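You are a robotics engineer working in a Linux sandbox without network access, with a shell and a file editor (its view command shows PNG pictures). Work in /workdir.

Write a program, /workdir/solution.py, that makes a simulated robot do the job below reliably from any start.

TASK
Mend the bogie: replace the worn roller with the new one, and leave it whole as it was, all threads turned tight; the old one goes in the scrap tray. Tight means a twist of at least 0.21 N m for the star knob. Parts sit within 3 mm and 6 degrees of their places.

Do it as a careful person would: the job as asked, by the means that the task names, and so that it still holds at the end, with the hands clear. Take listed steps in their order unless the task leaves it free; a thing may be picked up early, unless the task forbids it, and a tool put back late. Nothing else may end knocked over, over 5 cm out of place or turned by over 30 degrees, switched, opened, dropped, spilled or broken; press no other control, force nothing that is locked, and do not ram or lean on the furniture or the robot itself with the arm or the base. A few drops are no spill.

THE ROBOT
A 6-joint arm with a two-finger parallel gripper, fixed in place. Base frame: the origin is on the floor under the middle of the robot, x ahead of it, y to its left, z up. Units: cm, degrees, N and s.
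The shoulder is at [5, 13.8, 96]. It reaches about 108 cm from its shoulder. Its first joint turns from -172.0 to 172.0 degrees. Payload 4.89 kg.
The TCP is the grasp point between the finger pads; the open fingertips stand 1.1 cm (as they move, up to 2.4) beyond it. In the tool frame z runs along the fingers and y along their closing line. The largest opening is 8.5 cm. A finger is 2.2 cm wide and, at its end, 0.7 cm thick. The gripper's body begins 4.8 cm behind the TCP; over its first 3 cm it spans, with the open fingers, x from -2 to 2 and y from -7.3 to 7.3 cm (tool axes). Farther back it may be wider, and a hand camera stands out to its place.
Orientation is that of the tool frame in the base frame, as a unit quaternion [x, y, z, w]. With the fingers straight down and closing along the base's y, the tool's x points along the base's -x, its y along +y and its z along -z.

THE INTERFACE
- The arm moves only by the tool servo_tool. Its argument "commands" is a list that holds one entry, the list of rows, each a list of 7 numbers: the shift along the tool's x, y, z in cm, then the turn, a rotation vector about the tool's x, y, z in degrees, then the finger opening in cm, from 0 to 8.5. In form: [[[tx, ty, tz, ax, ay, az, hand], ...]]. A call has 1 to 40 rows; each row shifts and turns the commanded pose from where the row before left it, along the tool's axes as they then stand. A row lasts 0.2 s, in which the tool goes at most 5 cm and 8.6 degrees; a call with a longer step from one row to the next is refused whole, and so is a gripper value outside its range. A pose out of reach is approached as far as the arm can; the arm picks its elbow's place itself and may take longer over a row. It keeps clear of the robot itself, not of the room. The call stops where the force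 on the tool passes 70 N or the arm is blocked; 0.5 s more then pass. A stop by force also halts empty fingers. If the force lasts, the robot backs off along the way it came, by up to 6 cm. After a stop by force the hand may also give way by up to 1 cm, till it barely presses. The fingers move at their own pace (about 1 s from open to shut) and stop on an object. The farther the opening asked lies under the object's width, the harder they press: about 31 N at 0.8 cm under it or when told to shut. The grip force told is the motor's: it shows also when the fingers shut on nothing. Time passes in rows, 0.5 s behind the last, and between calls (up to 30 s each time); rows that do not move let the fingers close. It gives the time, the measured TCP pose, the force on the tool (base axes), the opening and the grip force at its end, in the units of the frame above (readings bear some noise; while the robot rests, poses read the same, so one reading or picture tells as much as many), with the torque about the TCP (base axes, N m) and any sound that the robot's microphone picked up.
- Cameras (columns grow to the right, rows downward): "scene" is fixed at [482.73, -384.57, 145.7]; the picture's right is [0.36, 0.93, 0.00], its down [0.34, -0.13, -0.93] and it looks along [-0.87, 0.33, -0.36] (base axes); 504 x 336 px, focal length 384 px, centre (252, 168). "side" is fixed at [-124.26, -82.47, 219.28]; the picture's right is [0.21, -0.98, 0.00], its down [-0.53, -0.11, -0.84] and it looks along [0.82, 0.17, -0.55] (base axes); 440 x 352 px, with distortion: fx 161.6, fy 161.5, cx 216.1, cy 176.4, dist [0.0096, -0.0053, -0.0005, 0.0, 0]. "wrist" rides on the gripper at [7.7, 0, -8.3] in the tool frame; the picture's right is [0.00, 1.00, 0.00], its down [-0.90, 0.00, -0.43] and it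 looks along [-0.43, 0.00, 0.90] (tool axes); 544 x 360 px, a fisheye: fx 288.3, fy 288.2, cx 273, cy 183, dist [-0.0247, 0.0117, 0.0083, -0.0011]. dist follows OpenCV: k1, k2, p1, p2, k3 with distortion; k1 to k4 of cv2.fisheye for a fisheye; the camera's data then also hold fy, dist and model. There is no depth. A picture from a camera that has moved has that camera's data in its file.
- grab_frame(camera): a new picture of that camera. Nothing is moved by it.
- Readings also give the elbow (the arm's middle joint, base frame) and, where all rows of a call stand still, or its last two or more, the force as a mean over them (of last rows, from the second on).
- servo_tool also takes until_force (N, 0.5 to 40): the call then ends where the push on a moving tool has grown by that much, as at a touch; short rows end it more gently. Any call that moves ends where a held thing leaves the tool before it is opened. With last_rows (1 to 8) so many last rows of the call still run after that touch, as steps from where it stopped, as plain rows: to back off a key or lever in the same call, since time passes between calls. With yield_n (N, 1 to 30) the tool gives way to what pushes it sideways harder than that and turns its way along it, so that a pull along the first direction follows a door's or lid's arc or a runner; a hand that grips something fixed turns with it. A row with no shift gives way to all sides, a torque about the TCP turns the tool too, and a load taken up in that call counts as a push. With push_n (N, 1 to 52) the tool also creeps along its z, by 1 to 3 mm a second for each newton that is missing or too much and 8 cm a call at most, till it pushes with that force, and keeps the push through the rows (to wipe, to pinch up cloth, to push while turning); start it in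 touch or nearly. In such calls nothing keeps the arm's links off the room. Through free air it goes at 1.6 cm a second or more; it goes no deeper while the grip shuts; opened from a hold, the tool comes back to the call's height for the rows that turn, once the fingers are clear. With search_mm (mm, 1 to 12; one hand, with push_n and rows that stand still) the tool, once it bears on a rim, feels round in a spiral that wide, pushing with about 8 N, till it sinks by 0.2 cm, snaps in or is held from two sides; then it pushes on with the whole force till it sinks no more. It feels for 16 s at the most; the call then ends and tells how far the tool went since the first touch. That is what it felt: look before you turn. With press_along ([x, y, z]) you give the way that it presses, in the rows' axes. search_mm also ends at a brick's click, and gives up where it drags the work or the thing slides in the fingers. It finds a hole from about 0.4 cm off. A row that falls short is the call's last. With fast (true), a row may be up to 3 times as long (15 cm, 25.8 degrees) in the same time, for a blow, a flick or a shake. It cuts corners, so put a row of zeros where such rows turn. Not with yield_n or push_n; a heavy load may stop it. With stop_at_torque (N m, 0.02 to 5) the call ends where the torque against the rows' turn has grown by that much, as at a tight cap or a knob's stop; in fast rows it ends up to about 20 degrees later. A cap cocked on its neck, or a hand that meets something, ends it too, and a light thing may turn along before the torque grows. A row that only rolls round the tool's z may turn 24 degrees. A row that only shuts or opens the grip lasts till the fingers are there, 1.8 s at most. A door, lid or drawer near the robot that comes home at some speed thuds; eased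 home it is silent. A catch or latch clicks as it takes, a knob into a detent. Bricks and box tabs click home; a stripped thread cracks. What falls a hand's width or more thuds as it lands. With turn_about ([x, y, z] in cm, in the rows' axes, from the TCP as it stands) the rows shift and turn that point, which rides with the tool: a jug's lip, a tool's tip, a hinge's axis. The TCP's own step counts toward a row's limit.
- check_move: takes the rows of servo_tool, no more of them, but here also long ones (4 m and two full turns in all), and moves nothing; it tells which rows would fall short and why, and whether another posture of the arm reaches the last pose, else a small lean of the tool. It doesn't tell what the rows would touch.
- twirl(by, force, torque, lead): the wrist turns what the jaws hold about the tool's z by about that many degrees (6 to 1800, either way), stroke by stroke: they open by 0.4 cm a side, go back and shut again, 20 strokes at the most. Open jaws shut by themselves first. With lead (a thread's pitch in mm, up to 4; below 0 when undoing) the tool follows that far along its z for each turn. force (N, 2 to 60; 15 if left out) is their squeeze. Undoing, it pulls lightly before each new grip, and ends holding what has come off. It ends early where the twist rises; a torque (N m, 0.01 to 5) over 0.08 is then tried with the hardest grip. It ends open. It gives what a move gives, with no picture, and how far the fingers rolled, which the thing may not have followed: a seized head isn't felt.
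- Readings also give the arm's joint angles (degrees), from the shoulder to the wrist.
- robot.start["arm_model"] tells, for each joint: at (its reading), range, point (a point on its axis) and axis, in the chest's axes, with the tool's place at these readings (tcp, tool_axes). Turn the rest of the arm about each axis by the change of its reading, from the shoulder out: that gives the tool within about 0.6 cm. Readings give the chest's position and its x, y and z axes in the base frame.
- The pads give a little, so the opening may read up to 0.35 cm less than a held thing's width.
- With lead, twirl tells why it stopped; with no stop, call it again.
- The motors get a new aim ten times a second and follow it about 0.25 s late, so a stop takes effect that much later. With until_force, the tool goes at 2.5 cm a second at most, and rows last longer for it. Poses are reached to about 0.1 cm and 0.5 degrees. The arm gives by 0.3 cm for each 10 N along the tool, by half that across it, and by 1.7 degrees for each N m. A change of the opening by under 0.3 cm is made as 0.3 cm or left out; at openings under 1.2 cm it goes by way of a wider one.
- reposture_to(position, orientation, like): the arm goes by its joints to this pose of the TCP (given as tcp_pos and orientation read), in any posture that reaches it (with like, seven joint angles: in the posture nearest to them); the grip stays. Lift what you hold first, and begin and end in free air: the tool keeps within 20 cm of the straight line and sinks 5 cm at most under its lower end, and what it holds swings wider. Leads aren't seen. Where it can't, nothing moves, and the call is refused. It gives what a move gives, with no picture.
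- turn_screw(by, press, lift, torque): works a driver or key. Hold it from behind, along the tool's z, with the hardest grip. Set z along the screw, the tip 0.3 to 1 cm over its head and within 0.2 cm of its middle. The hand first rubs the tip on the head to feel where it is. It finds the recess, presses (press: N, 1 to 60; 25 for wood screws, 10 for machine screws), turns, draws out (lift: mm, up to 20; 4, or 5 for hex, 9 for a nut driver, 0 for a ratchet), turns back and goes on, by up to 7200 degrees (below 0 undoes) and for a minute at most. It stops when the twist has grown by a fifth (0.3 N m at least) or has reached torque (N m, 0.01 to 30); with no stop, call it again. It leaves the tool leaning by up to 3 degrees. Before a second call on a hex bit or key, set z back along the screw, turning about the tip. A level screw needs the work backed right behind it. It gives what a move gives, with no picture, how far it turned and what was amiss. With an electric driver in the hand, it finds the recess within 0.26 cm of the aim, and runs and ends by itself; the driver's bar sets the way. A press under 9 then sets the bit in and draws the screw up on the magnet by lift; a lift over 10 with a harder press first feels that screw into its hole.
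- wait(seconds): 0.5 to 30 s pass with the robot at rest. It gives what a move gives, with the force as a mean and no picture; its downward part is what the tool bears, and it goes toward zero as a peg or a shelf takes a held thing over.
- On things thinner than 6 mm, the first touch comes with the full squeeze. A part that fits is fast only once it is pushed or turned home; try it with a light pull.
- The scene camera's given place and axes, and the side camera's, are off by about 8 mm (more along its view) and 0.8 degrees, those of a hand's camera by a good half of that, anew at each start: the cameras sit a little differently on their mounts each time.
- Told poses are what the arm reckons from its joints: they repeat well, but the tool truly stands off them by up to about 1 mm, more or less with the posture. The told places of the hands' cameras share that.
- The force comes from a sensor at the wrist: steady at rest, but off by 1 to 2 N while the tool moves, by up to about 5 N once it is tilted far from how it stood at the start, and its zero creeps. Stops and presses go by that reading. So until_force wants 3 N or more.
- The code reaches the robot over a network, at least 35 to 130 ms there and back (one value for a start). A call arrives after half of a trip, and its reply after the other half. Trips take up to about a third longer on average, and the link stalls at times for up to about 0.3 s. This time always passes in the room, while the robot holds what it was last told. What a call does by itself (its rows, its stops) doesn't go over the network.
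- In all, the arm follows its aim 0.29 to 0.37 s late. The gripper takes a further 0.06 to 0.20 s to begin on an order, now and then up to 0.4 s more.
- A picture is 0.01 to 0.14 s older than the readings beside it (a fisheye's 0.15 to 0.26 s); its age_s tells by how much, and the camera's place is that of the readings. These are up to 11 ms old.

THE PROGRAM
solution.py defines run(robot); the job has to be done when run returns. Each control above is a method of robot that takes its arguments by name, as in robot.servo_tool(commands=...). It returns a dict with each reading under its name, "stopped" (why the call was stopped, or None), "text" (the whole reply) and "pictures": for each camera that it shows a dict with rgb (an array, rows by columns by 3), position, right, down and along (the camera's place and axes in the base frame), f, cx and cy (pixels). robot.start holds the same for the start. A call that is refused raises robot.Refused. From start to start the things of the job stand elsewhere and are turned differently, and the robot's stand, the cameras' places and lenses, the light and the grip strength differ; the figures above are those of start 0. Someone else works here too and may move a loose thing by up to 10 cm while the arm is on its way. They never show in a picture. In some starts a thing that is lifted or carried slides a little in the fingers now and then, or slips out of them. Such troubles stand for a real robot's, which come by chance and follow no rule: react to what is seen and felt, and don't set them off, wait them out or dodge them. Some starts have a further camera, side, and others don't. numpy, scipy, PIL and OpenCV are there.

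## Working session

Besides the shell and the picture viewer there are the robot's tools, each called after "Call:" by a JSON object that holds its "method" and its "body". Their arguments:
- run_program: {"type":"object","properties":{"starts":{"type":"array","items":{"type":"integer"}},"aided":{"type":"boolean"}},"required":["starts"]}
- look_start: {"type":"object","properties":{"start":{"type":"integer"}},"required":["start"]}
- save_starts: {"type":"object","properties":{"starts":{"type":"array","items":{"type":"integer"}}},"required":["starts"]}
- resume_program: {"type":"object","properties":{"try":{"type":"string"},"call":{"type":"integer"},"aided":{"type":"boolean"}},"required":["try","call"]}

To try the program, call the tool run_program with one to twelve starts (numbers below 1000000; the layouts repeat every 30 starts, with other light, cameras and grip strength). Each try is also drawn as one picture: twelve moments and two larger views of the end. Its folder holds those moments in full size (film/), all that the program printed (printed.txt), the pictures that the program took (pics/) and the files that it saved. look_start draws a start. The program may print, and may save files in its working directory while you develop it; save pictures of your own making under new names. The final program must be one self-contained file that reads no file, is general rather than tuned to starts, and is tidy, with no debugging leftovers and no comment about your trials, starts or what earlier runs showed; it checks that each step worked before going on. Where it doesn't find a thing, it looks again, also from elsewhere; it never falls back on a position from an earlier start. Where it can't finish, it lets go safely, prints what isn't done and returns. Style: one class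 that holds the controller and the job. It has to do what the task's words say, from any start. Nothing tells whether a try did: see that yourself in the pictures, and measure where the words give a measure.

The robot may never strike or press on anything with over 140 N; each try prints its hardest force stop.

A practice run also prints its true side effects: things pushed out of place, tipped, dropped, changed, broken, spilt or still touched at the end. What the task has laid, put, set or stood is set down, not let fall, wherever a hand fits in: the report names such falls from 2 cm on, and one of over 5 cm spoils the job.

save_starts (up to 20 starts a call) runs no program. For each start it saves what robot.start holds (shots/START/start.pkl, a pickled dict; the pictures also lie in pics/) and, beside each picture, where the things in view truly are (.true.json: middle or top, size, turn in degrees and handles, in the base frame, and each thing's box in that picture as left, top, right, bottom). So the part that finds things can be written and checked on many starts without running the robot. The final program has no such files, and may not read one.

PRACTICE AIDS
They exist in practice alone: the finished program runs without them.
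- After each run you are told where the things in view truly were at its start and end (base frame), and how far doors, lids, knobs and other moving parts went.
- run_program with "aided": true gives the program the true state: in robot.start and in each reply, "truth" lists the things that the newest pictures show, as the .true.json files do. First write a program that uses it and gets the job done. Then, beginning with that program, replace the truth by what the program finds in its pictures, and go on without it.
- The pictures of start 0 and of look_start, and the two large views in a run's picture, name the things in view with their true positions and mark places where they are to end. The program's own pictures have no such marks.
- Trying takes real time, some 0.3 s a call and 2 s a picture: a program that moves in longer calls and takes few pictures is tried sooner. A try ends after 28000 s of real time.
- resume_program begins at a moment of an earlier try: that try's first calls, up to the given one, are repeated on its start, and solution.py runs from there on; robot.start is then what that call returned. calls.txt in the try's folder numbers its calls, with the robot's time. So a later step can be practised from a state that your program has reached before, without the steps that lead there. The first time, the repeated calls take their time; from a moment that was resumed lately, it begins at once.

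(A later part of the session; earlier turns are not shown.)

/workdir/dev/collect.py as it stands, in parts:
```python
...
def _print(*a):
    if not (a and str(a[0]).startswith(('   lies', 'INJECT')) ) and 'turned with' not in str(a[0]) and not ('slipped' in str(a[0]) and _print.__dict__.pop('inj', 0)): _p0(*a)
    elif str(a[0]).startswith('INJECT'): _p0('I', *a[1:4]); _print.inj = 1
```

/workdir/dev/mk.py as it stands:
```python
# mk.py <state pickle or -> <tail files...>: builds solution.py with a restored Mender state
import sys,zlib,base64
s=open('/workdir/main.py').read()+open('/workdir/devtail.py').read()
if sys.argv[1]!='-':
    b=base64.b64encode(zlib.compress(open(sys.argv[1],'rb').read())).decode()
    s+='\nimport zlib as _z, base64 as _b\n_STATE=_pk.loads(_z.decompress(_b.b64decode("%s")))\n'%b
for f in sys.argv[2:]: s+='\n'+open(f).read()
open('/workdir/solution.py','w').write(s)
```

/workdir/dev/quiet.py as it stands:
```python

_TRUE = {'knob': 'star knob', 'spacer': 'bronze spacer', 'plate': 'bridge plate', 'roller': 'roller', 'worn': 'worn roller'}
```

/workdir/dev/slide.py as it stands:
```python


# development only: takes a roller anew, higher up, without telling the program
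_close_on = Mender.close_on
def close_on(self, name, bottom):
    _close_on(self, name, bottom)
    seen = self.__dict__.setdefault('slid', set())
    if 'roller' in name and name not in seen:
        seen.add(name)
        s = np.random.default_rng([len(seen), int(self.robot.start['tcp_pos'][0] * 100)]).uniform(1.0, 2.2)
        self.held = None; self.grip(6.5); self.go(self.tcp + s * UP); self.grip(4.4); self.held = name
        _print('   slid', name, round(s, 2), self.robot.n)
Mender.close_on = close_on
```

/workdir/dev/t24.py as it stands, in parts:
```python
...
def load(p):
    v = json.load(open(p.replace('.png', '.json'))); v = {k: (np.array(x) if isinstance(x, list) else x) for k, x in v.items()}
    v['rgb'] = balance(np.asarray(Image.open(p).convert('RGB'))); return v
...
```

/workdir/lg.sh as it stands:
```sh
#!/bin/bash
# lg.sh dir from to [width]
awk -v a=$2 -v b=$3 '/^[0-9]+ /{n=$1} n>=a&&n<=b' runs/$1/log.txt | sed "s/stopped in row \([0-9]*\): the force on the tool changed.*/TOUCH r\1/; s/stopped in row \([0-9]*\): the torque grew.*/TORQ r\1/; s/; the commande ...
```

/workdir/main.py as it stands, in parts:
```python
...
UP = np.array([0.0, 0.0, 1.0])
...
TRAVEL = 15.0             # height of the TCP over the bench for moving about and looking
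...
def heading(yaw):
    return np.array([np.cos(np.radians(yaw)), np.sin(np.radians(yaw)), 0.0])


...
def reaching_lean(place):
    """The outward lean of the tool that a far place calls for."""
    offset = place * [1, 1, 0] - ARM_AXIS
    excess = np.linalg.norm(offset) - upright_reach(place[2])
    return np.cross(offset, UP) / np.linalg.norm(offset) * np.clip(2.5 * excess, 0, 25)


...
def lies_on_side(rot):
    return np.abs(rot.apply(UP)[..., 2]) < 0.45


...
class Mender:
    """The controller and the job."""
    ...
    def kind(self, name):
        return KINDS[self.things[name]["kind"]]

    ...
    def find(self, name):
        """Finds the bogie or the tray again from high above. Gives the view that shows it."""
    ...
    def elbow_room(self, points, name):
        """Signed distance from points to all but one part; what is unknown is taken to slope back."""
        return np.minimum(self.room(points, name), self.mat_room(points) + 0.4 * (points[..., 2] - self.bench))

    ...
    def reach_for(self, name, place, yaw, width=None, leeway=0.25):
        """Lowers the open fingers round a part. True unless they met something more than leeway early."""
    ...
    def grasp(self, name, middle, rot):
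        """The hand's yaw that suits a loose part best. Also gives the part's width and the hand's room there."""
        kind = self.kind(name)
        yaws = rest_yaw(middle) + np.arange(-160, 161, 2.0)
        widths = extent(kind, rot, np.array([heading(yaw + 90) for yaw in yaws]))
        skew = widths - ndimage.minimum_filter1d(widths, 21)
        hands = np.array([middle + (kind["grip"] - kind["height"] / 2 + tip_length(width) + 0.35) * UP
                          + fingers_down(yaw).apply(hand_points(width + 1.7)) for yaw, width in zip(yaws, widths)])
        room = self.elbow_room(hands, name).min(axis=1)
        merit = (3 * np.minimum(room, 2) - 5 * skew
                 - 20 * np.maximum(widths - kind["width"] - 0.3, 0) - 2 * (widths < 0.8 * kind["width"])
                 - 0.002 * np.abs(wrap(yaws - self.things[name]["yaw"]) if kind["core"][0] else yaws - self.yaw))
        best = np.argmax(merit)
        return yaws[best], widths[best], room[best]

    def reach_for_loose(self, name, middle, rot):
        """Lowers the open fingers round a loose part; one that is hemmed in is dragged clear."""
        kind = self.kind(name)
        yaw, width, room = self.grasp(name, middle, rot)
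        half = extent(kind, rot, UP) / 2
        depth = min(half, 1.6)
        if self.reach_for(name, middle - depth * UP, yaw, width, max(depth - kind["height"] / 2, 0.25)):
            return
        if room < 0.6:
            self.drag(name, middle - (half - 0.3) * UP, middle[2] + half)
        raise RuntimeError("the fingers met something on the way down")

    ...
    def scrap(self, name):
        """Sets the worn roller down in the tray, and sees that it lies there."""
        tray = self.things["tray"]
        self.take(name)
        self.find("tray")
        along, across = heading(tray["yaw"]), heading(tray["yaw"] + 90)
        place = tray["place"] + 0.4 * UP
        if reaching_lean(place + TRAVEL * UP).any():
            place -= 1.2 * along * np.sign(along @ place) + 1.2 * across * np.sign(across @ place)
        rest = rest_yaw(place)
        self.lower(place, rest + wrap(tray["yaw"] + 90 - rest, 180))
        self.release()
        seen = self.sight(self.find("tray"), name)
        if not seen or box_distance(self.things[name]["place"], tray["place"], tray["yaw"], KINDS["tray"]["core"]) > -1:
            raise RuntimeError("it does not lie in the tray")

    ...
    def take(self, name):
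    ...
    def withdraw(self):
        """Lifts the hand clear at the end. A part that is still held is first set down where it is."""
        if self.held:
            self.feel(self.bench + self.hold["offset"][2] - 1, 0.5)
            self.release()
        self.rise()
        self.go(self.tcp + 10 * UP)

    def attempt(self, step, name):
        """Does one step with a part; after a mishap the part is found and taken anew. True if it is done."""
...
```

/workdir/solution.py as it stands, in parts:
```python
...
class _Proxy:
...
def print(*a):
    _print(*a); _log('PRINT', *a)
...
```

Call:
{"method": "run_program", "body": {"starts": [155,125,127,128,130,131], "aided": true}}

```text
start 155: the program ran to its end; ended at 620 s after 267 calls; force stops 0; side effects: none; picture: runs/047_start155/film.png
truly, at the start (base frame, cm): bogie base middle [18.7, 50.2, 78.1], turned -7.0 degrees; roller middle [14.1, 50.8, 77.8], turned -7.0 degrees; roller middle [0.8, 53.7, 75.5], turned 170.0 degrees; bridge plate middle [18.7, 50.2, 80.9], turned -7.0 degrees; star knob middle [14.1, 50.8, 82.1], turned -7.0 degrees; star knob middle [23.2, 49.7, 82.1], turned -7.0 degrees; worn roller middle [23.2, 49.7, 77.8], turned -7.0 degrees; scrap top [55.0, 57.2, 74.4], turned 3.0 degrees
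truly, at the end (base frame, cm): bogie base middle [18.7, 50.2, 78.1], turned -7.0 degrees; roller middle [14.1, 50.8, 77.8], turned -7.0 degrees; roller middle [23.2, 49.7, 77.8], turned -63.0 degrees; bridge plate middle [18.7, 50.3, 80.9], turned -7.0 degrees; star knob middle [14.1, 50.8, 82.1], turned -40.0 degrees; star knob middle [23.2, 49.7, 82.1], turned -33.0 degrees; leaflet middle [29.9, 84.3, 87.3], turned -15.0 degrees
   slid worn roller 1.65 120
worn roller: it hangs low in the fingers, or something is in the way
   slid new roller 1.66 159
new roller: it has shifted in the fingers
The bogie is mended.
sim 619.6 real 1272

start 125: the program ran to its end; ended at 264 s after 117 calls; force stops 0; side effects: gu worn is still touched; picture: runs/047_start125/film.png
truly, at the start (base frame, cm): bogie base middle [18.7, 50.2, 78.1], turned -7.0 degrees; roller middle [14.1, 50.8, 77.8], turned -7.0 degrees; roller middle [0.7, 53.7, 75.5], turned 170.0 degrees; bridge plate middle [18.7, 50.2, 80.9], turned -7.0 degrees; star knob middle [14.1, 50.8, 82.1], turned -7.0 degrees; star knob middle [23.2, 49.7, 82.1], turned -7.0 degrees; worn roller middle [23.2, 49.7, 77.8], turned -7.0 degrees; scrap top [55.0, 57.2, 74.4], turned 3.0 degrees; oil can middle [-25.0, 89.7, 83.3], turned 15.0 degrees
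truly, at the end (base frame, cm): bogie base middle [18.7, 50.2, 78.1], turned -7.0 degrees; roller middle [14.1, 50.8, 77.8], turned -7.0 degrees; bronze spacer middle [34.7, 61.2, 74.5], turned -10.0 degrees; roller middle [0.7, 53.7, 75.5], turned 170.0 degrees; bridge plate middle [2.6, 66.3, 74.4], turned -7.0 degrees; star knob middle [18.6, 64.3, 74.8], turned 119.0 degrees; star knob middle [26.7, 63.2, 74.8], turned 124.0 degrees; worn roller middle [23.2, 49.7, 77.8], turned -7.0 degrees; scrap top [55.0, 57.2, 74.4], turned 3.0 degrees; scrap tray middle [55.0, 57.2, 75.6], turned 3.0 degrees; leaflet middle [29.8, 84.3, 87.3], turned -15.0 degrees
rator.BitGenerator.__init__
  File "numpy/random/bit_generator.pyx", line 315, in numpy.random.bit_generator.SeedSequence.__init__
  File "numpy/random/bit_generator.pyx", line 389, in numpy.random.bit_generator.SeedSequence.get_assembled_entropy
  File "numpy/random/bit_generator.pyx", line 148, in numpy.random.bit_generator._coerce_to_uint32_array
  File "numpy/random/bit_generator.pyx", line 140, in numpy.random.bit_generator._coerce_to_uint32_array
  File "numpy/random/bit_generator.pyx", line 70, in numpy.random.bit_generator._int_to_uint32_array
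ValueError: expected non-negative integer

sim 264.0 real 481

start 127: the program ran to its end; ended at 614 s after 268 calls; force stops 0; side effects: none; picture: runs/047_start127/film.png
truly, at the start (base frame, cm): bogie base middle [40.8, 55.4, 78.1], turned -49.0 degrees; roller middle [37.7, 58.8, 77.8], turned -49.0 degrees; roller middle [19.7, 63.3, 75.5], turned 128.0 degrees; bridge plate middle [40.8, 55.4, 80.9], turned -49.0 degrees; star knob middle [37.7, 58.8, 82.1], turned -49.0 degrees; star knob middle [43.8, 51.9, 82.1], turned -49.0 degrees; worn roller middle [43.8, 51.9, 77.8], turned -49.0 degrees; scrap top [60.0, 62.2, 74.4], turned 3.0 degrees
truly, at the end (base frame, cm): bogie base middle [40.7, 55.3, 78.1], turned -49.0 degrees; roller middle [37.7, 58.8, 77.8], turned -49.0 degrees; roller middle [43.7, 51.9, 77.8], turned -147.0 degrees; bridge plate middle [40.7, 55.4, 80.9], turned -49.0 degrees; star knob middle [37.7, 58.8, 82.1], turned -94.0 degrees; star knob middle [43.7, 51.8, 82.1], turned 141.0 degrees; worn roller middle [60.1, 61.8, 75.9], turned -86.0 degrees; scrap top [60.0, 62.2, 74.4], turned 3.0 degrees; scrap tray middle [60.0, 62.2, 75.6], turned 3.0 degrees; leaflet middle [26.0, 91.3, 87.3], turned -9.0 degrees
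   slid worn roller 1.48 120
worn roller: it hangs low in the fingers, or something is in the way
   slid new roller 1.76 158
new roller: it has shifted in the fingers
The bogie is mended.
sim 614.1 real 1257

start 128: the program ran to its end; ended at 268 s after 121 calls; force stops 0; side effects: gu worn is still touched; picture: runs/047_start128/film.png
truly, at the start (base frame, cm): bogie base middle [3.7, 72.3, 78.1], turned -39.0 degrees; roller middle [0.2, 75.2, 77.8], turned -39.0 degrees; roller middle [46.5, 59.2, 75.5], turned 173.0 degrees; bridge plate middle [3.7, 72.3, 80.9], turned -39.0 degrees; star knob middle [0.2, 75.2, 82.1], turned -39.0 degrees; star knob middle [7.3, 69.3, 82.1], turned -39.0 degrees; worn roller middle [7.3, 69.3, 77.8], turned -39.0 degrees; scrap top [60.0, 72.2, 74.4], turned 3.0 degrees
truly, at the end (base frame, cm): bogie base middle [3.7, 72.3, 78.1], turned -39.0 degrees; roller middle [0.2, 75.2, 77.8], turned -39.0 degrees; roller middle [46.5, 59.2, 75.5], turned 173.0 degrees; bridge plate middle [5.9, 52.3, 74.4], turned -39.0 degrees; star knob middle [-6.3, 62.3, 74.8], turned 92.0 degrees; star knob middle [16.8, 79.3, 74.8], turned 79.0 degrees; worn roller middle [7.3, 69.4, 77.8], turned -39.0 degrees; scrap top [60.0, 72.2, 74.4], turned 3.0 degrees; leaflet middle [28.2, 100.2, 87.3], turned -6.0 degrees; oil can middle [-20.0, 104.7, 83.3], turned 15.0 degrees
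rator.BitGenerator.__init__
  File "numpy/random/bit_generator.pyx", line 315, in numpy.random.bit_generator.SeedSequence.__init__
  File "numpy/random/bit_generator.pyx", line 389, in numpy.random.bit_generator.SeedSequence.get_assembled_entropy
  File "numpy/random/bit_generator.pyx", line 148, in numpy.random.bit_generator._coerce_to_uint32_array
  File "numpy/random/bit_generator.pyx", line 140, in numpy.random.bit_generator._coerce_to_uint32_array
  File "numpy/random/bit_generator.pyx", line 70, in numpy.random.bit_generator._int_to_uint32_array
ValueError: expected non-negative integer

sim 267.4 real 518

start 130: the program ran to its end; ended at 2370 s after 981 calls; force stops 0; side effects: gu worn was dropped, not set down; picture: runs/047_start130/film.png
truly, at the start (base frame, cm): bogie base middle [48.0, 60.3, 78.1], turned -58.0 degrees; roller middle [45.6, 64.2, 77.8], turned -58.0 degrees; roller middle [15.1, 65.7, 75.5], turned -178.0 degrees; bridge plate middle [48.0, 60.3, 80.9], turned -58.0 degrees; star knob middle [45.6, 64.2, 82.1], turned -58.0 degrees; star knob middle [50.4, 56.4, 82.1], turned -58.0 degrees; worn roller middle [50.4, 56.4, 77.8], turned -58.0 degrees; scrap top [70.0, 62.2, 74.4], turned 3.0 degrees
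truly, at the end (base frame, cm): bogie base middle [48.4, 60.6, 78.1], turned -58.0 degrees; roller middle [45.9, 64.5, 77.8], turned -58.0 degrees; roller middle [50.8, 56.7, 77.8], turned -20.0 degrees; bridge plate middle [48.3, 60.7, 80.9], turned -58.0 degrees; star knob middle [45.9, 64.5, 82.1], turned -95.0 degrees; star knob middle [50.8, 56.7, 82.1], turned 132.0 degrees; worn roller middle [75.9, 64.4, 75.9], turned 14.0 degrees; scrap top [73.0, 62.3, 74.4], turned 4.0 degrees; leaflet middle [48.2, 92.6, 87.3], turned -12.0 degrees; scrap tray middle [73.0, 62.3, 75.6], turned 4.0 degrees
   slid worn roller 2.17 120
worn roller: it slipped out of the fingers
worn roller: the fingers met something on the way down
   s52 0.29 e0.5 t89/180 z1.8
worn roller: the fingers did not close on it
   s77 0.50 e0.1 t1/180 z1.8
   rescue 233
worn roller: the fingers met something on the way down
   s102 0.45 e0.1 t1/180 z1.8
   rescue 288
worn roller: the fingers met something on the way down
   s127 0.50 e0.1 t1/180 z1.8
   rescue 343
worn roller: the fingers met something on the way down
   s152 0.31 e2.3 t63/180 z1.8
worn roller: the fingers did not close on it
   s177 0.46 e0.1 t1/180 z1.8
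   rescue 452
worn roller: the fingers met something on the way down
   s193 0.50 e0.1 t1/180 z1.8
   rescue 489
worn roller: the fingers met something on the way down
   s218 0.29 e61.8 t68/180 z1.8
worn roller: the fingers did not close on it
   s234 0.50 e0.1 t1/180 z1.8
   rescue 580
worn roller: the fingers met something on the way down
   s259 0.44 e0.1 t1/180 z1.8
   rescue 635
worn roller: the fingers met something on the way down
   s284 0.49 e0.2 t1/180 z1.8
   rescue 690
worn roller: the fingers met something on the way down
   s309 0.49 e0.1 t1/180 z1.8
   rescue 745
worn roller: the fingers met something on the way down
   s334 0.49 e0.1 t1/180 z1.8
   rescue 800
worn roller: the fingers met something on the way down
   s359 0.49 e0.1 t1/180 z1.8
   rescue 855
worn roller: the fingers met something on the way down
   slid new roller 1.44 871
new roller: it slipped out of the fingers
   s368 0.78 e0.1 t1/0 z1.4
Not done: scrap the worn roller.
sim 2369.6 real 4598

start 131: the program ran to its end; ended at 601 s after 261 calls; force stops 0; side effects: none; picture: runs/047_start131/film.png
truly, at the start (base frame, cm): bogie base middle [48.6, 57.3, 78.1], turned -77.0 degrees; roller middle [47.6, 61.8, 77.8], turned -77.0 degrees; roller middle [29.4, 64.1, 75.5], turned 74.0 degrees; bridge plate middle [48.6, 57.3, 80.9], turned -77.0 degrees; star knob middle [47.6, 61.8, 82.1], turned -77.0 degrees; star knob middle [49.6, 52.8, 82.1], turned -77.0 degrees; worn roller middle [49.6, 52.8, 77.8], turned -77.0 degrees; scrap top [70.0, 57.2, 74.4], turned 3.0 degrees
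truly, at the end (base frame, cm): bogie base middle [48.6, 57.3, 78.1], turned -77.0 degrees; roller middle [47.6, 61.8, 77.8], turned -77.0 degrees; roller middle [49.6, 52.8, 77.8], turned 138.0 degrees; bridge plate middle [48.6, 57.4, 80.9], turned -77.0 degrees; star knob middle [47.6, 61.8, 82.1], turned -113.0 degrees; star knob middle [49.6, 52.8, 82.1], turned 124.0 degrees; worn roller middle [70.1, 57.0, 75.9], turned -90.0 degrees; scrap top [70.0, 57.2, 74.4], turned 3.0 degrees; leaflet middle [42.8, 85.9, 87.3], turned -10.0 degrees; scrap tray middle [70.0, 57.2, 75.6], turned 3.0 degrees
   slid worn roller 1.51 120
worn roller: it hangs low in the fingers, or something is in the way
   slid new roller 1.35 158
The bogie is mended.
sim 600.8 real 1225
```

```bash
cd /workdir && ./lg.sh 047_start130 118 240 230 | grep -v "sights_round\|held: slide" | head -120
```

```text
118 t 259.7 grip<close_on<lift_off<scrap  p [50.49,56.55,78.88] tilt [-0.0,0.2] j6 -80.7 F [0.0,0.2,0.1] Tz 0.02 gap 6.51 gf 0.1  
119 t 260.7 go<close_on<lift_off<scrap  p [50.49,56.64,81.08] tilt [0.3,0.1] j6 -80.5 F [0.0,-0.2,-0.1] Tz 0.01 gap 6.51 gf 0.1  
120 t 262.0 grip<close_on<lift_off<scrap  p [50.45,56.53,81.05] tilt [0.3,0.1] j6 -80.5 F [-0.2,0.4,0.1] Tz 0.01 gap 5.49 gf 32.3  
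121 t 265.4 feel<draw_off<lift_off<scrap {uf: 9} p [50.45,56.57,87.25] tilt [0.3,0.1] j6 -80.5 F [-0.1,0.1,-1.9] Tz 0.0 gap 5.49 gf 32.6  
122 t 267.0 go<travel<find<scrap  p [65.49,58.0,90.02] tilt [-0.5,-0.1] j6 -6.7 F [0.3,0.2,-0.4] Tz 0.02 gap 4.44 gf 0.0 stopped in row 6: the held thing left the tool
PRINT worn roller: it slipped out of the fingers
123 t 268.4 grip<let_go  p [65.48,58.0,90.04] tilt [-0.4,0.1] j6 -6.7 F [0.4,0.1,-0.1] Tz 0.01 gap 5.92 gf 0.2  
124 t 270.9 go<travel<locate<scrap  p [65.5,58.03,89.09] tilt [-0.3,-0.3] j6 -54.0 F [-0.3,-0.3,-0.4] Tz 0.01 gap 7.24 gf 0.1  
125 PIC v027 look<locate<scrap
      truth bronze spacer [50.4,56.5,75.7] y-58 t0; worn roller [75.9,64.3,75.9] y14 t180; scrap tray [73.0,62.3,75.6] y4 t0
      spot worn roller 0.75 [76.264,64.565,74.087] 0
      fit sight at [76.123,64.714,74.087] moved [-0.006,0.205,0.0] turn [0.0,0.0,0.0] share 1.00
126 t 273.4 go<travel<locate<scrap  p [76.04,64.65,89.17] tilt [12.3,11.2] j6 -118.2 F [0.3,0.2,0.3] Tz 0.03 gap 7.24 gf 0.0  
127 PIC v028 look<locate<scrap
      truth worn roller [75.9,64.3,75.9] y14 t180; scrap tray [73.0,62.3,75.6] y4 t0
      spot worn roller 0.93 [75.923,64.514,74.087] 0
      fit sight at [75.816,64.507,74.087] moved [-0.084,0.065,0.0] turn [0.0,0.0,0.0] share 1.00
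128 t 275.1 go<reach_for<reach_for_loose<scrap  p [75.87,64.51,89.12] tilt [11.2,10.2] j6 -118.2 F [0.4,0.0,-0.1] Tz 0.06 gap 7.24 gf 0.0  
129 t 281.1 feel<reach_for<reach_for_loose<scrap {uf: 5} p [75.95,64.55,77.85] tilt [11.1,10.6] j6 -118.2 F [-0.2,-1.1,1.2] Tz 0.06 gap 7.24 gf 0.5 TOUCH r27
PRINT worn roller: the fingers met something on the way down
130 t 282.5 grip<let_go  p [75.84,64.46,77.75] tilt [11.1,10.5] j6 -118.2 F [0.4,0.1,-0.3] Tz 0.04 gap 8.5 gf 0.1  
131 t 283.9 go<rise<let_go  p [75.82,64.48,89.05] tilt [11.0,10.2] j6 -118.7 F [0.1,-0.7,-0.9] Tz 0.05 gap 8.5 gf 0.0  
      truth worn roller [75.9,64.3,75.9] y14 t180; scrap tray [73.0,62.3,75.6] y4 t0
      truth worn roller [75.9,64.3,75.9] y14 t180; scrap tray [73.0,62.3,75.6] y4 t0
      truth worn roller [75.9,64.3,75.9] y14 t180; scrap tray [73.0,62.3,75.6] y4 t0
      pose worn roller 0.29 [75.86,63.97,76.28] tilt 89
      truth worn roller [75.9,64.3,75.9] y14 t180; scrap tray [73.0,62.3,75.6] y4 t0
      truth bronze spacer [50.4,56.5,75.7] y-58 t0; worn roller [75.9,64.3,75.9] y14 t180; scrap tray [73.0,62.3,75.6] y4 t0
      truth worn roller [75.9,64.3,75.9] y14 t180; scrap tray [73.0,62.3,75.6] y4 t0
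      pose worn roller 0.39 [75.99,64.45,75.91] tilt 2
      truth worn roller [75.9,64.3,75.9] y14 t180; scrap tray [73.0,62.3,75.6] y4 t0
      truth worn roller [75.9,64.3,75.9] y14 t180; scrap tray [73.0,62.3,75.6] y4 t0
      truth worn roller [75.9,64.3,75.9] y14 t180; scrap tray [73.0,62.3,75.6] y4 t0
      pose worn roller 0.28 [75.32,64.53,76.37] tilt 89
      truth bogie base [48.0,60.4,78.1] y-58 t0; bronze spacer [45.6,64.3,79.8] y-58 t0; roller [45.6,64.3,77.8] y-58 t0; bronze spacer [50.4,56.5,75.7] y-58 t0; star knob [35.9,53.4,74.8] y65 t0
      truth bogie base [48.0,60.4,78.1] y-58 t0; bronze spacer [45.6,64.3,79.8] y-58 t0; roller [45.6,64.3,77.8] y-58 t0; bronze spacer [50.4,56.5,75.7] y-58 t0; bronze spacer [46.0,40.5,74.5] y-68 t0; star knob [35.9,53.4,74.8] y
      truth bogie base [48.0,60.4,78.1] y-58 t0; bronze spacer [45.6,64.3,79.8] y-58 t0; roller [45.6,64.3,77.8] y-58 t0; bronze spacer [50.4,56.5,75.7] y-58 t0
      pose worn roller 0.35 [75.59,64.27,78.75] tilt 67
      truth worn roller [75.9,64.3,75.9] y14 t180; scrap tray [73.0,62.3,75.6] y4 t0
      truth worn roller [75.9,64.3,75.9] y14 t180; scrap tray [73.0,62.3,75.6] y4 t0
      truth worn roller [75.9,64.3,75.9] y14 t180; scrap tray [73.0,62.3,75.6] y4 t0
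      pose worn roller 0.29 [75.83,63.93,76.29] tilt 89
      truth bogie base [48.0,60.4,78.1] y-58 t0; bronze spacer [45.6,64.3,79.8] y-58 t0; roller [45.6,64.3,77.8] y-58 t0; bronze spacer [50.4,56.5,75.7] y-58 t0; bridge plate [28.0,66.4,74.4] y-58 t0; star knob [35.9,53.4,74.8] y6
      truth bronze spacer [46.0,40.5,74.5] y-68 t0; star knob [40.0,46.4,74.8] y68 t0
      truth bronze spacer [46.0,40.5,74.5] y-68 t0
      pose worn roller 0.23 [14.24,67.28,74.64] tilt 74
      truth bridge plate [28.0,66.4,74.4] y-58 t0; star knob [35.9,53.4,74.8] y65 t0
      truth 
      truth roller [15.1,65.7,75.5] y-178 t0
      pose worn roller 0.29 [15.34,67.5,74.22] tilt 80
      truth 
      truth 
      truth 
      pose worn roller 0.23 [13.75,65.62,77.34] tilt 75
180 t 392.7 go<travel<hover<lift_off  p [50.46,56.56,87.08] tilt [0.0,0.0] j6 -80.6 F [0.2,-0.1,-0.3] Tz 0.02 gap 7.24 gf 0.0  
181 PIC v053 look<hover<lift_off<scrap
      truth bogie base [48.0,60.4,78.1] y-58 t0; bronze spacer [50.4,56.5,75.7] y-58 t0
      fit track_base at [48.041,60.484,74.087] moved [-0.001,-0.012,0.0] turn [0.0,0.0,0.11] share 1.00
182 t 397.2 feel<reach_for<lift_off<scrap {uf: 5} p [50.49,56.55,78.97] tilt [0.0,0.0] j6 -80.6 F [0.0,-0.2,-0.2] Tz 0.03 gap 7.24 gf 0.1  
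183 t 398.5 grip<close_on<close_on<lift_off  p [50.49,56.55,78.97] tilt [0.0,0.0] j6 -80.6 F [0.1,-0.2,-0.1] Tz 0.03 gap 4.44 gf 0.1  
PRINT worn roller: the fingers did not close on it
184 t 399.9 grip<let_go  p [50.49,56.55,78.97] tilt [0.0,0.0] j6 -80.6 F [0.2,0.0,-0.2] Tz 0.01 gap 5.92 gf 0.0  
185 t 401.3 go<rise<let_go  p [50.45,56.51,89.08] tilt [0.0,0.0] j6 -80.6 F [0.0,-0.1,-1.1] Tz 0.02 gap 5.92 gf 0.0  
      truth bogie base [48.0,60.4,78.1] y-58 t0; bronze spacer [45.6,64.3,79.8] y-58 t0; roller [45.6,64.3,77.8] y-58 t0; bronze spacer [50.4,56.5,75.7] y-58 t0
      truth bogie base [48.0,60.4,78.1] y-58 t0; bronze spacer [45.6,64.3,79.8] y-58 t0; roller [45.6,64.3,77.8] y-58 t0; bronze spacer [50.4,56.5,75.7] y-58 t0; bronze spacer [46.0,40.5,74.5] y-68 t0; star knob [35.9,53.4,74.8] y
      truth bogie base [48.0,60.4,78.1] y-58 t0; bronze spacer [45.6,64.3,79.8] y-58 t0; roller [45.6,64.3,77.8] y-58 t0; bronze spacer [50.4,56.5,75.7] y-58 t0; star knob [35.9,53.4,74.8] y65 t0
      pose worn roller 0.34 [75.54,64.26,78.83] tilt 67
      truth worn roller [75.9,64.3,75.9] y14 t180; scrap tray [73.0,62.3,75.6] y4 t0
      truth worn roller [75.9,64.3,75.9] y14 t180; scrap tray [73.0,62.3,75.6] y4 t0
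      truth worn roller [75.9,64.3,75.9] y14 t180; scrap tray [73.0,62.3,75.6] y4 t0
      pose worn roller 0.50 [75.9,64.37,75.98] tilt 1
      truth bronze spacer [50.4,56.5,75.7] y-58 t0
      truth bogie base [48.0,60.4,78.1] y-58 t0; bronze spacer [50.4,56.5,75.7] y-58 t0; bronze spacer [46.0,40.5,74.5] y-68 t0; star knob [35.9,53.4,74.8] y65 t0; star knob [40.0,46.4,74.8] y68 t0
      truth bogie base [48.0,60.4,78.1] y-58 t0; bronze spacer [45.6,64.3,79.8] y-58 t0; roller [45.6,64.3,77.8] y-58 t0; bronze spacer [50.4,56.5,75.7] y-58 t0; bridge plate [28.0,66.4,74.4] y-58 t0; star knob [35.9,53.4,74.8] y6
      pose worn roller 0.27 [75.01,64.16,79.38] tilt 86
      truth bogie base [48.0,60.4,78.1] y-58 t0; bronze spacer [45.6,64.3,79.8] y-58 t0; roller [45.6,64.3,77.8] y-58 t0; bronze spacer [50.4,56.5,75.7] y-58 t0; star knob [35.9,53.4,74.8] y65 t0
      truth bogie base [48.0,60.4,78.1] y-58 t0; bronze spacer [45.6,64.3,79.8] y-58 t0; roller [45.6,64.3,77.8] y-58 t0; bronze spacer [50.4,56.5,75.7] y-58 t0; bronze spacer [46.0,40.5,74.5] y-68 t0; star knob [35.9,53.4,74.8] y
      truth bogie base [48.0,60.4,78.1] y-58 t0; bronze spacer [45.6,64.3,79.8] y-58 t0; roller [45.6,64.3,77.8] y-58 t0; bronze spacer [50.4,56.5,75.7] y-58 t0
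      pose worn roller 0.35 [75.78,64.33,78.6] tilt 64
      truth worn roller [75.9,64.3,75.9] y14 t180; scrap tray [73.0,62.3,75.6] y4 t0
      truth worn roller [75.9,64.3,75.9] y14 t180; scrap tray [73.0,62.3,75.6] y4 t0
      truth worn roller [75.9,64.3,75.9] y14 t180; scrap tray [73.0,62.3,75.6] y4 t0
      pose worn roller 0.28 [75.82,64.98,76.52] tilt 86
      truth bogie base [48.0,60.4,78.1] y-58 t0; bronze spacer [45.6,64.3,79.8] y-58 t0; roller [45.6,64.3,77.8] y-58 t0; bronze spacer [50.4,56.5,75.7] y-58 t0; bridge plate [28.0,66.4,74.4] y-58 t0; star knob [35.9,53.4,74.8] y6
      truth bronze spacer [46.0,40.5,74.5] y-68 t0; star knob [40.0,46.4,74.8] y68 t0
      truth bronze spacer [46.0,40.5,74.5] y-68 t0
      pose worn roller 0.22 [61.26,22.7,76.49] tilt 83
      truth bridge plate [28.0,66.4,74.4] y-58 t0; star knob [35.9,53.4,74.8] y65 t0
      truth 
      truth roller [15.1,65.7,75.5] y-178 t0
      pose worn roller 0.29 [14.15,66.03,77.29] tilt 68
      truth 
      truth 
      truth 
      pose worn roller 0.19 [14.34,67.33,75.52] tilt 66
234 t 511.0 go<travel<over_free_place<rescue  p [59.88,43.94,89.12] tilt [-0.0,0.1] j6 -165.0 F [-0.7,0.0,-0.3] Tz 0.02 gap 8.5 gf 0.0  
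235 PIC v078 look<over_free_place<rescue<retrieve
      truth bronze spacer [50.4,56.5,75.7] y-58 t0; bronze spacer [46.0,40.5,74.5] y-68 t0
236 t 513.8 go<travel<rescue<retrieve  p [75.84,64.36,89.03] tilt [11.1,10.1] j6 -118.3 F [-0.2,-0.4,-0.4] Tz 0.04 gap 8.5 gf 0.1  
237 t 515.4 go<reach_for<reach_for_loose<rescue  p [75.83,64.36,89.06] tilt [11.1,10.1] j6 -118.3 F [-0.2,-0.4,-0.4] Tz 0.04 gap 7.24 gf 0.1  
238 t 521.4 feel<reach_for<reach_for_loose<rescue {uf: 5} p [76.14,64.43,77.84] tilt [11.3,10.6] j6 -118.4 F [0.0,-0.8,0.3] Tz 0.06 gap 7.24 gf 0.2 TOUCH r26
PRINT worn roller: the fingers met something on the way down
239 t 522.7 grip<let_go  p [76.04,64.42,77.8] tilt [11.3,10.6] j6 -118.4 F [0.6,0.0,0.0] Tz 0.06 gap 8.5 gf 0.1  
240 t 524.1 go<rise<let_go  p [76.09,64.45,89.12] tilt [11.5,10.4] j6 -118.9 F [0.3,-0.7,-1.0] Tz 0.04 gap 8.5 gf 0.0  
```

View /workdir/runs/047_start130/film.png

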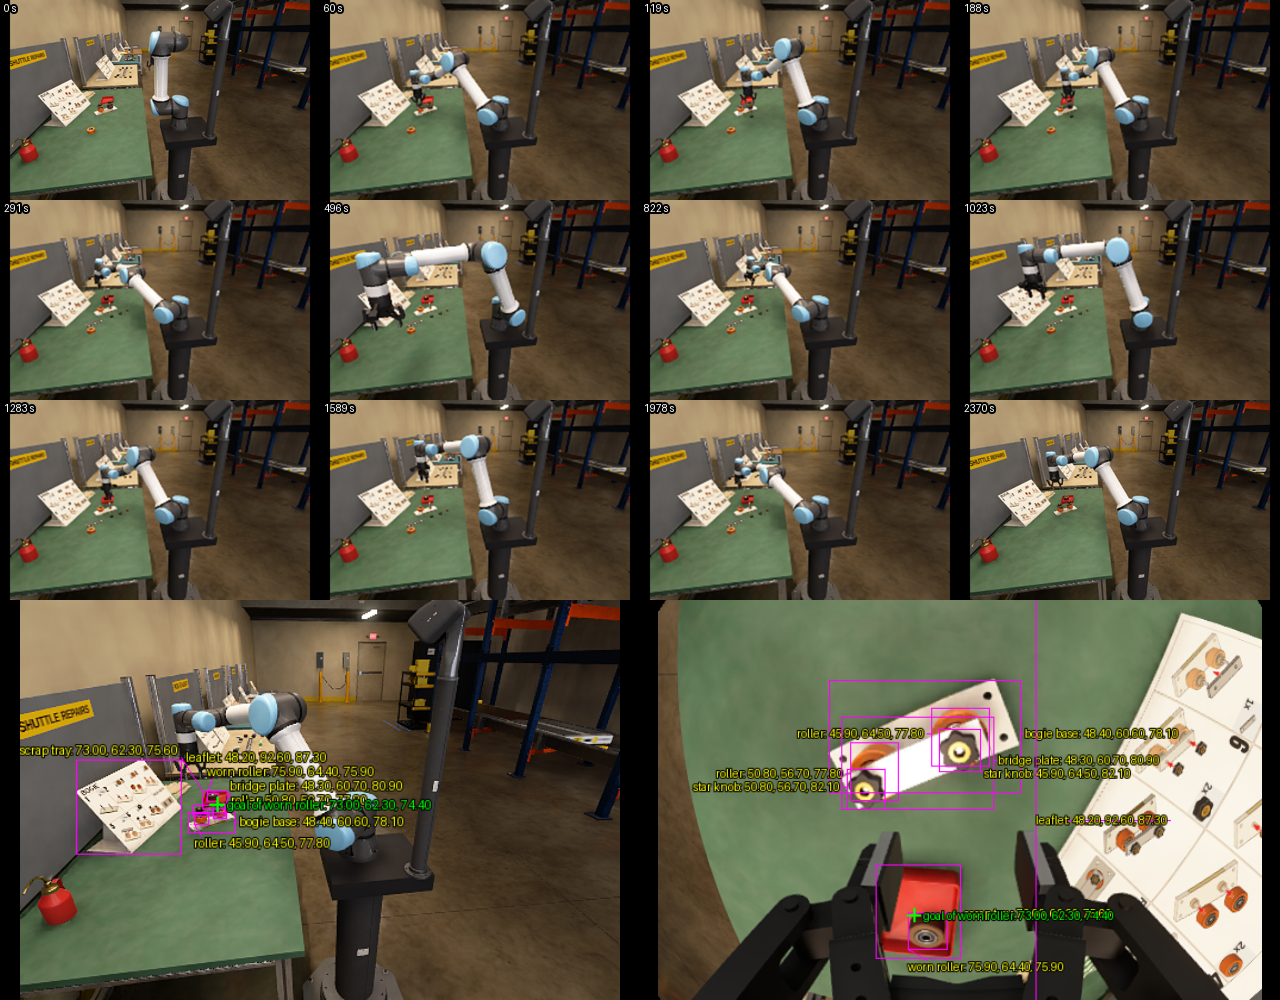

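```bash
cd /workdir && python3 - <<'EOF'
s = open('main.py').read()
def rep(a, b):
    global s
    assert s.count(a) == 1, a
    s = s.replace(a, b)
rep('''        room = self.elbow_room(hands, name).min(axis=1)
        merit = (3 * np.minimum(room, 2) - 5 * skew
''', '''        room = self.elbow_room(hands, name).min(axis=1)
        slant = np.abs([heading(yaw) @ reaching_lean(np.array([*middle[:2], self.bench + TRAVEL])) for yaw in yaws])
        merit = (3 * np.minimum(room, 2) - 5 * skew - 0.2 * slant
''')
rep('''        if self.reach_for(name, middle - depth * UP, yaw, width, max(depth - kind["height"] / 2, 0.25)):
''', '''        leeway = max(0.25, depth - kind["height"] / 2, 0 if lies_on_side(rot) else kind["height"] - 1.7)
        if self.reach_for(name, middle - depth * UP, yaw, width, leeway):
''')
rep('''        tray = self.things["tray"]
        self.take(name)
''', '''        tray = self.things["tray"]
        if not self.things[name]["mounted"]:    # in falling it may have pushed the tray
            self.find("tray")
        self.take(name)
''')
open('main.py', 'w').write(s)
import pickle
d = pickle.load(open('runs/047_start130/v027.pkl', 'rb'))
st = dict(d['me'], mat=pickle.load(open('runs/047_start130/mat.pkl', 'rb')))
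print({k: (v['place'], v['mounted'], v.get('astray')) for k, v in st['things'].items()}, st['opening'])
st['opening'] = 5.9
pickle.dump(st, open('/tmp/st130.pkl', 'wb'))
EOF
awk 'length>120' main.py
sed -i 's/int(self.robot.start\[.tcp_pos.\]\[0\] \* 100)/abs(int(self.robot.start["tcp_pos"][0] * 100))/' dev/slide.py
cat > /tmp/tail.py <<'EOF'
def run(robot):
    p = _Proxy(robot); m = Mender(p); p.m = m; m.__dict__.update(_STATE)
    count = [0]
    def limited(name):
        count[0] += 1
        if count[0] > 3: raise SystemExit
        m.scrap(name)
    try: _print(m.attempt(limited, 'worn roller'))
    except SystemExit: _print('gave up')
    except Exception: _print(_tb.format_exc()[-600:])
    m.withdraw()
EOF
python3 dev/mk.py /tmp/st130.pkl dev/quiet.py dev/collect.py /tmp/tail.py; python3 -c "import ast;ast.parse(open('/workdir/solution.py').read())"; sed -n 120,125p runs/047_start130/calls.txt
```

```text
{'base': (array([48.05120965, 60.49014289, 74.08736842]), False, None), 'tray': (array([68.40870974, 60.63365737, 74.08736842]), False, None), 'new roller': (array([15.33249569, 64.52040706, 74.08736842]), False, False), 'first knob': (array([35.88941738, 53.57102259, 74.08736842]), np.False_, False), 'second knob': (array([40.00751497, 46.53212298, 74.08736842]), np.False_, False), 'plate': (array([28.05400086, 66.50072166, 74.08736842]), np.False_, False), 'other spacer': (None, True, False), 'spacer': (array([46.06913323, 40.6111264 , 74.08736842]), np.False_, False), 'good roller': (None, True, False), 'worn roller': (array([65.46362036, 57.96507569, 74.08736842]), np.False_, False), 'first post': (None, True, False), 'second post': (None, True, False)} 7.2
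120 262.0 s servo_tool
121 265.4 s servo_tool
122 267.0 s servo_tool
123 268.4 s servo_tool
124 270.9 s servo_tool
125 271.0 s grab_frame
```

Call:
{"method": "resume_program", "body": {"try": "047_start130", "call": 123, "aided": true}}

```text
start 130: the program ran to its end; ended at 415 s after 67 calls; force stops 0; side effects: none; picture: runs/048_start130/film.png
truly, at the start (base frame, cm): bogie base middle [48.0, 60.3, 78.1], turned -58.0 degrees; roller middle [45.6, 64.2, 77.8], turned -58.0 degrees; roller middle [15.1, 65.7, 75.5], turned -178.0 degrees; bridge plate middle [48.0, 60.3, 80.9], turned -58.0 degrees; star knob middle [45.6, 64.2, 82.1], turned -58.0 degrees; star knob middle [50.4, 56.4, 82.1], turned -58.0 degrees; worn roller middle [50.4, 56.4, 77.8], turned -58.0 degrees; scrap top [70.0, 62.2, 74.4], turned 3.0 degrees
truly, at the end (base frame, cm): bogie base middle [48.0, 60.4, 78.1], turned -58.0 degrees; bronze spacer middle [45.6, 64.3, 79.8], turned -58.0 degrees; roller middle [45.6, 64.3, 77.8], turned -58.0 degrees; bronze spacer middle [50.4, 56.5, 75.7], turned -58.0 degrees; bronze spacer middle [46.0, 40.5, 74.5], turned -68.0 degrees; roller middle [15.1, 65.7, 75.5], turned -178.0 degrees; bridge plate middle [28.0, 66.4, 74.4], turned -58.0 degrees; star knob middle [35.9, 53.4, 74.8], turned 65.0 degrees; star knob middle [40.0, 46.4, 74.8], turned 68.0 degrees; worn roller middle [71.7, 60.9, 75.9], turned 42.0 degrees; scrap top [73.0, 62.3, 74.4], turned 4.0 degrees; scrap tray middle [73.0, 62.3, 75.6], turned 4.0 degrees
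   drag 8
worn roller: the fingers met something on the way down
   s13 0.52 e0.1 t1/180 z1.8
   rescue 35
   s17 0.87 e26.3 t1/180 z1.8
True
```

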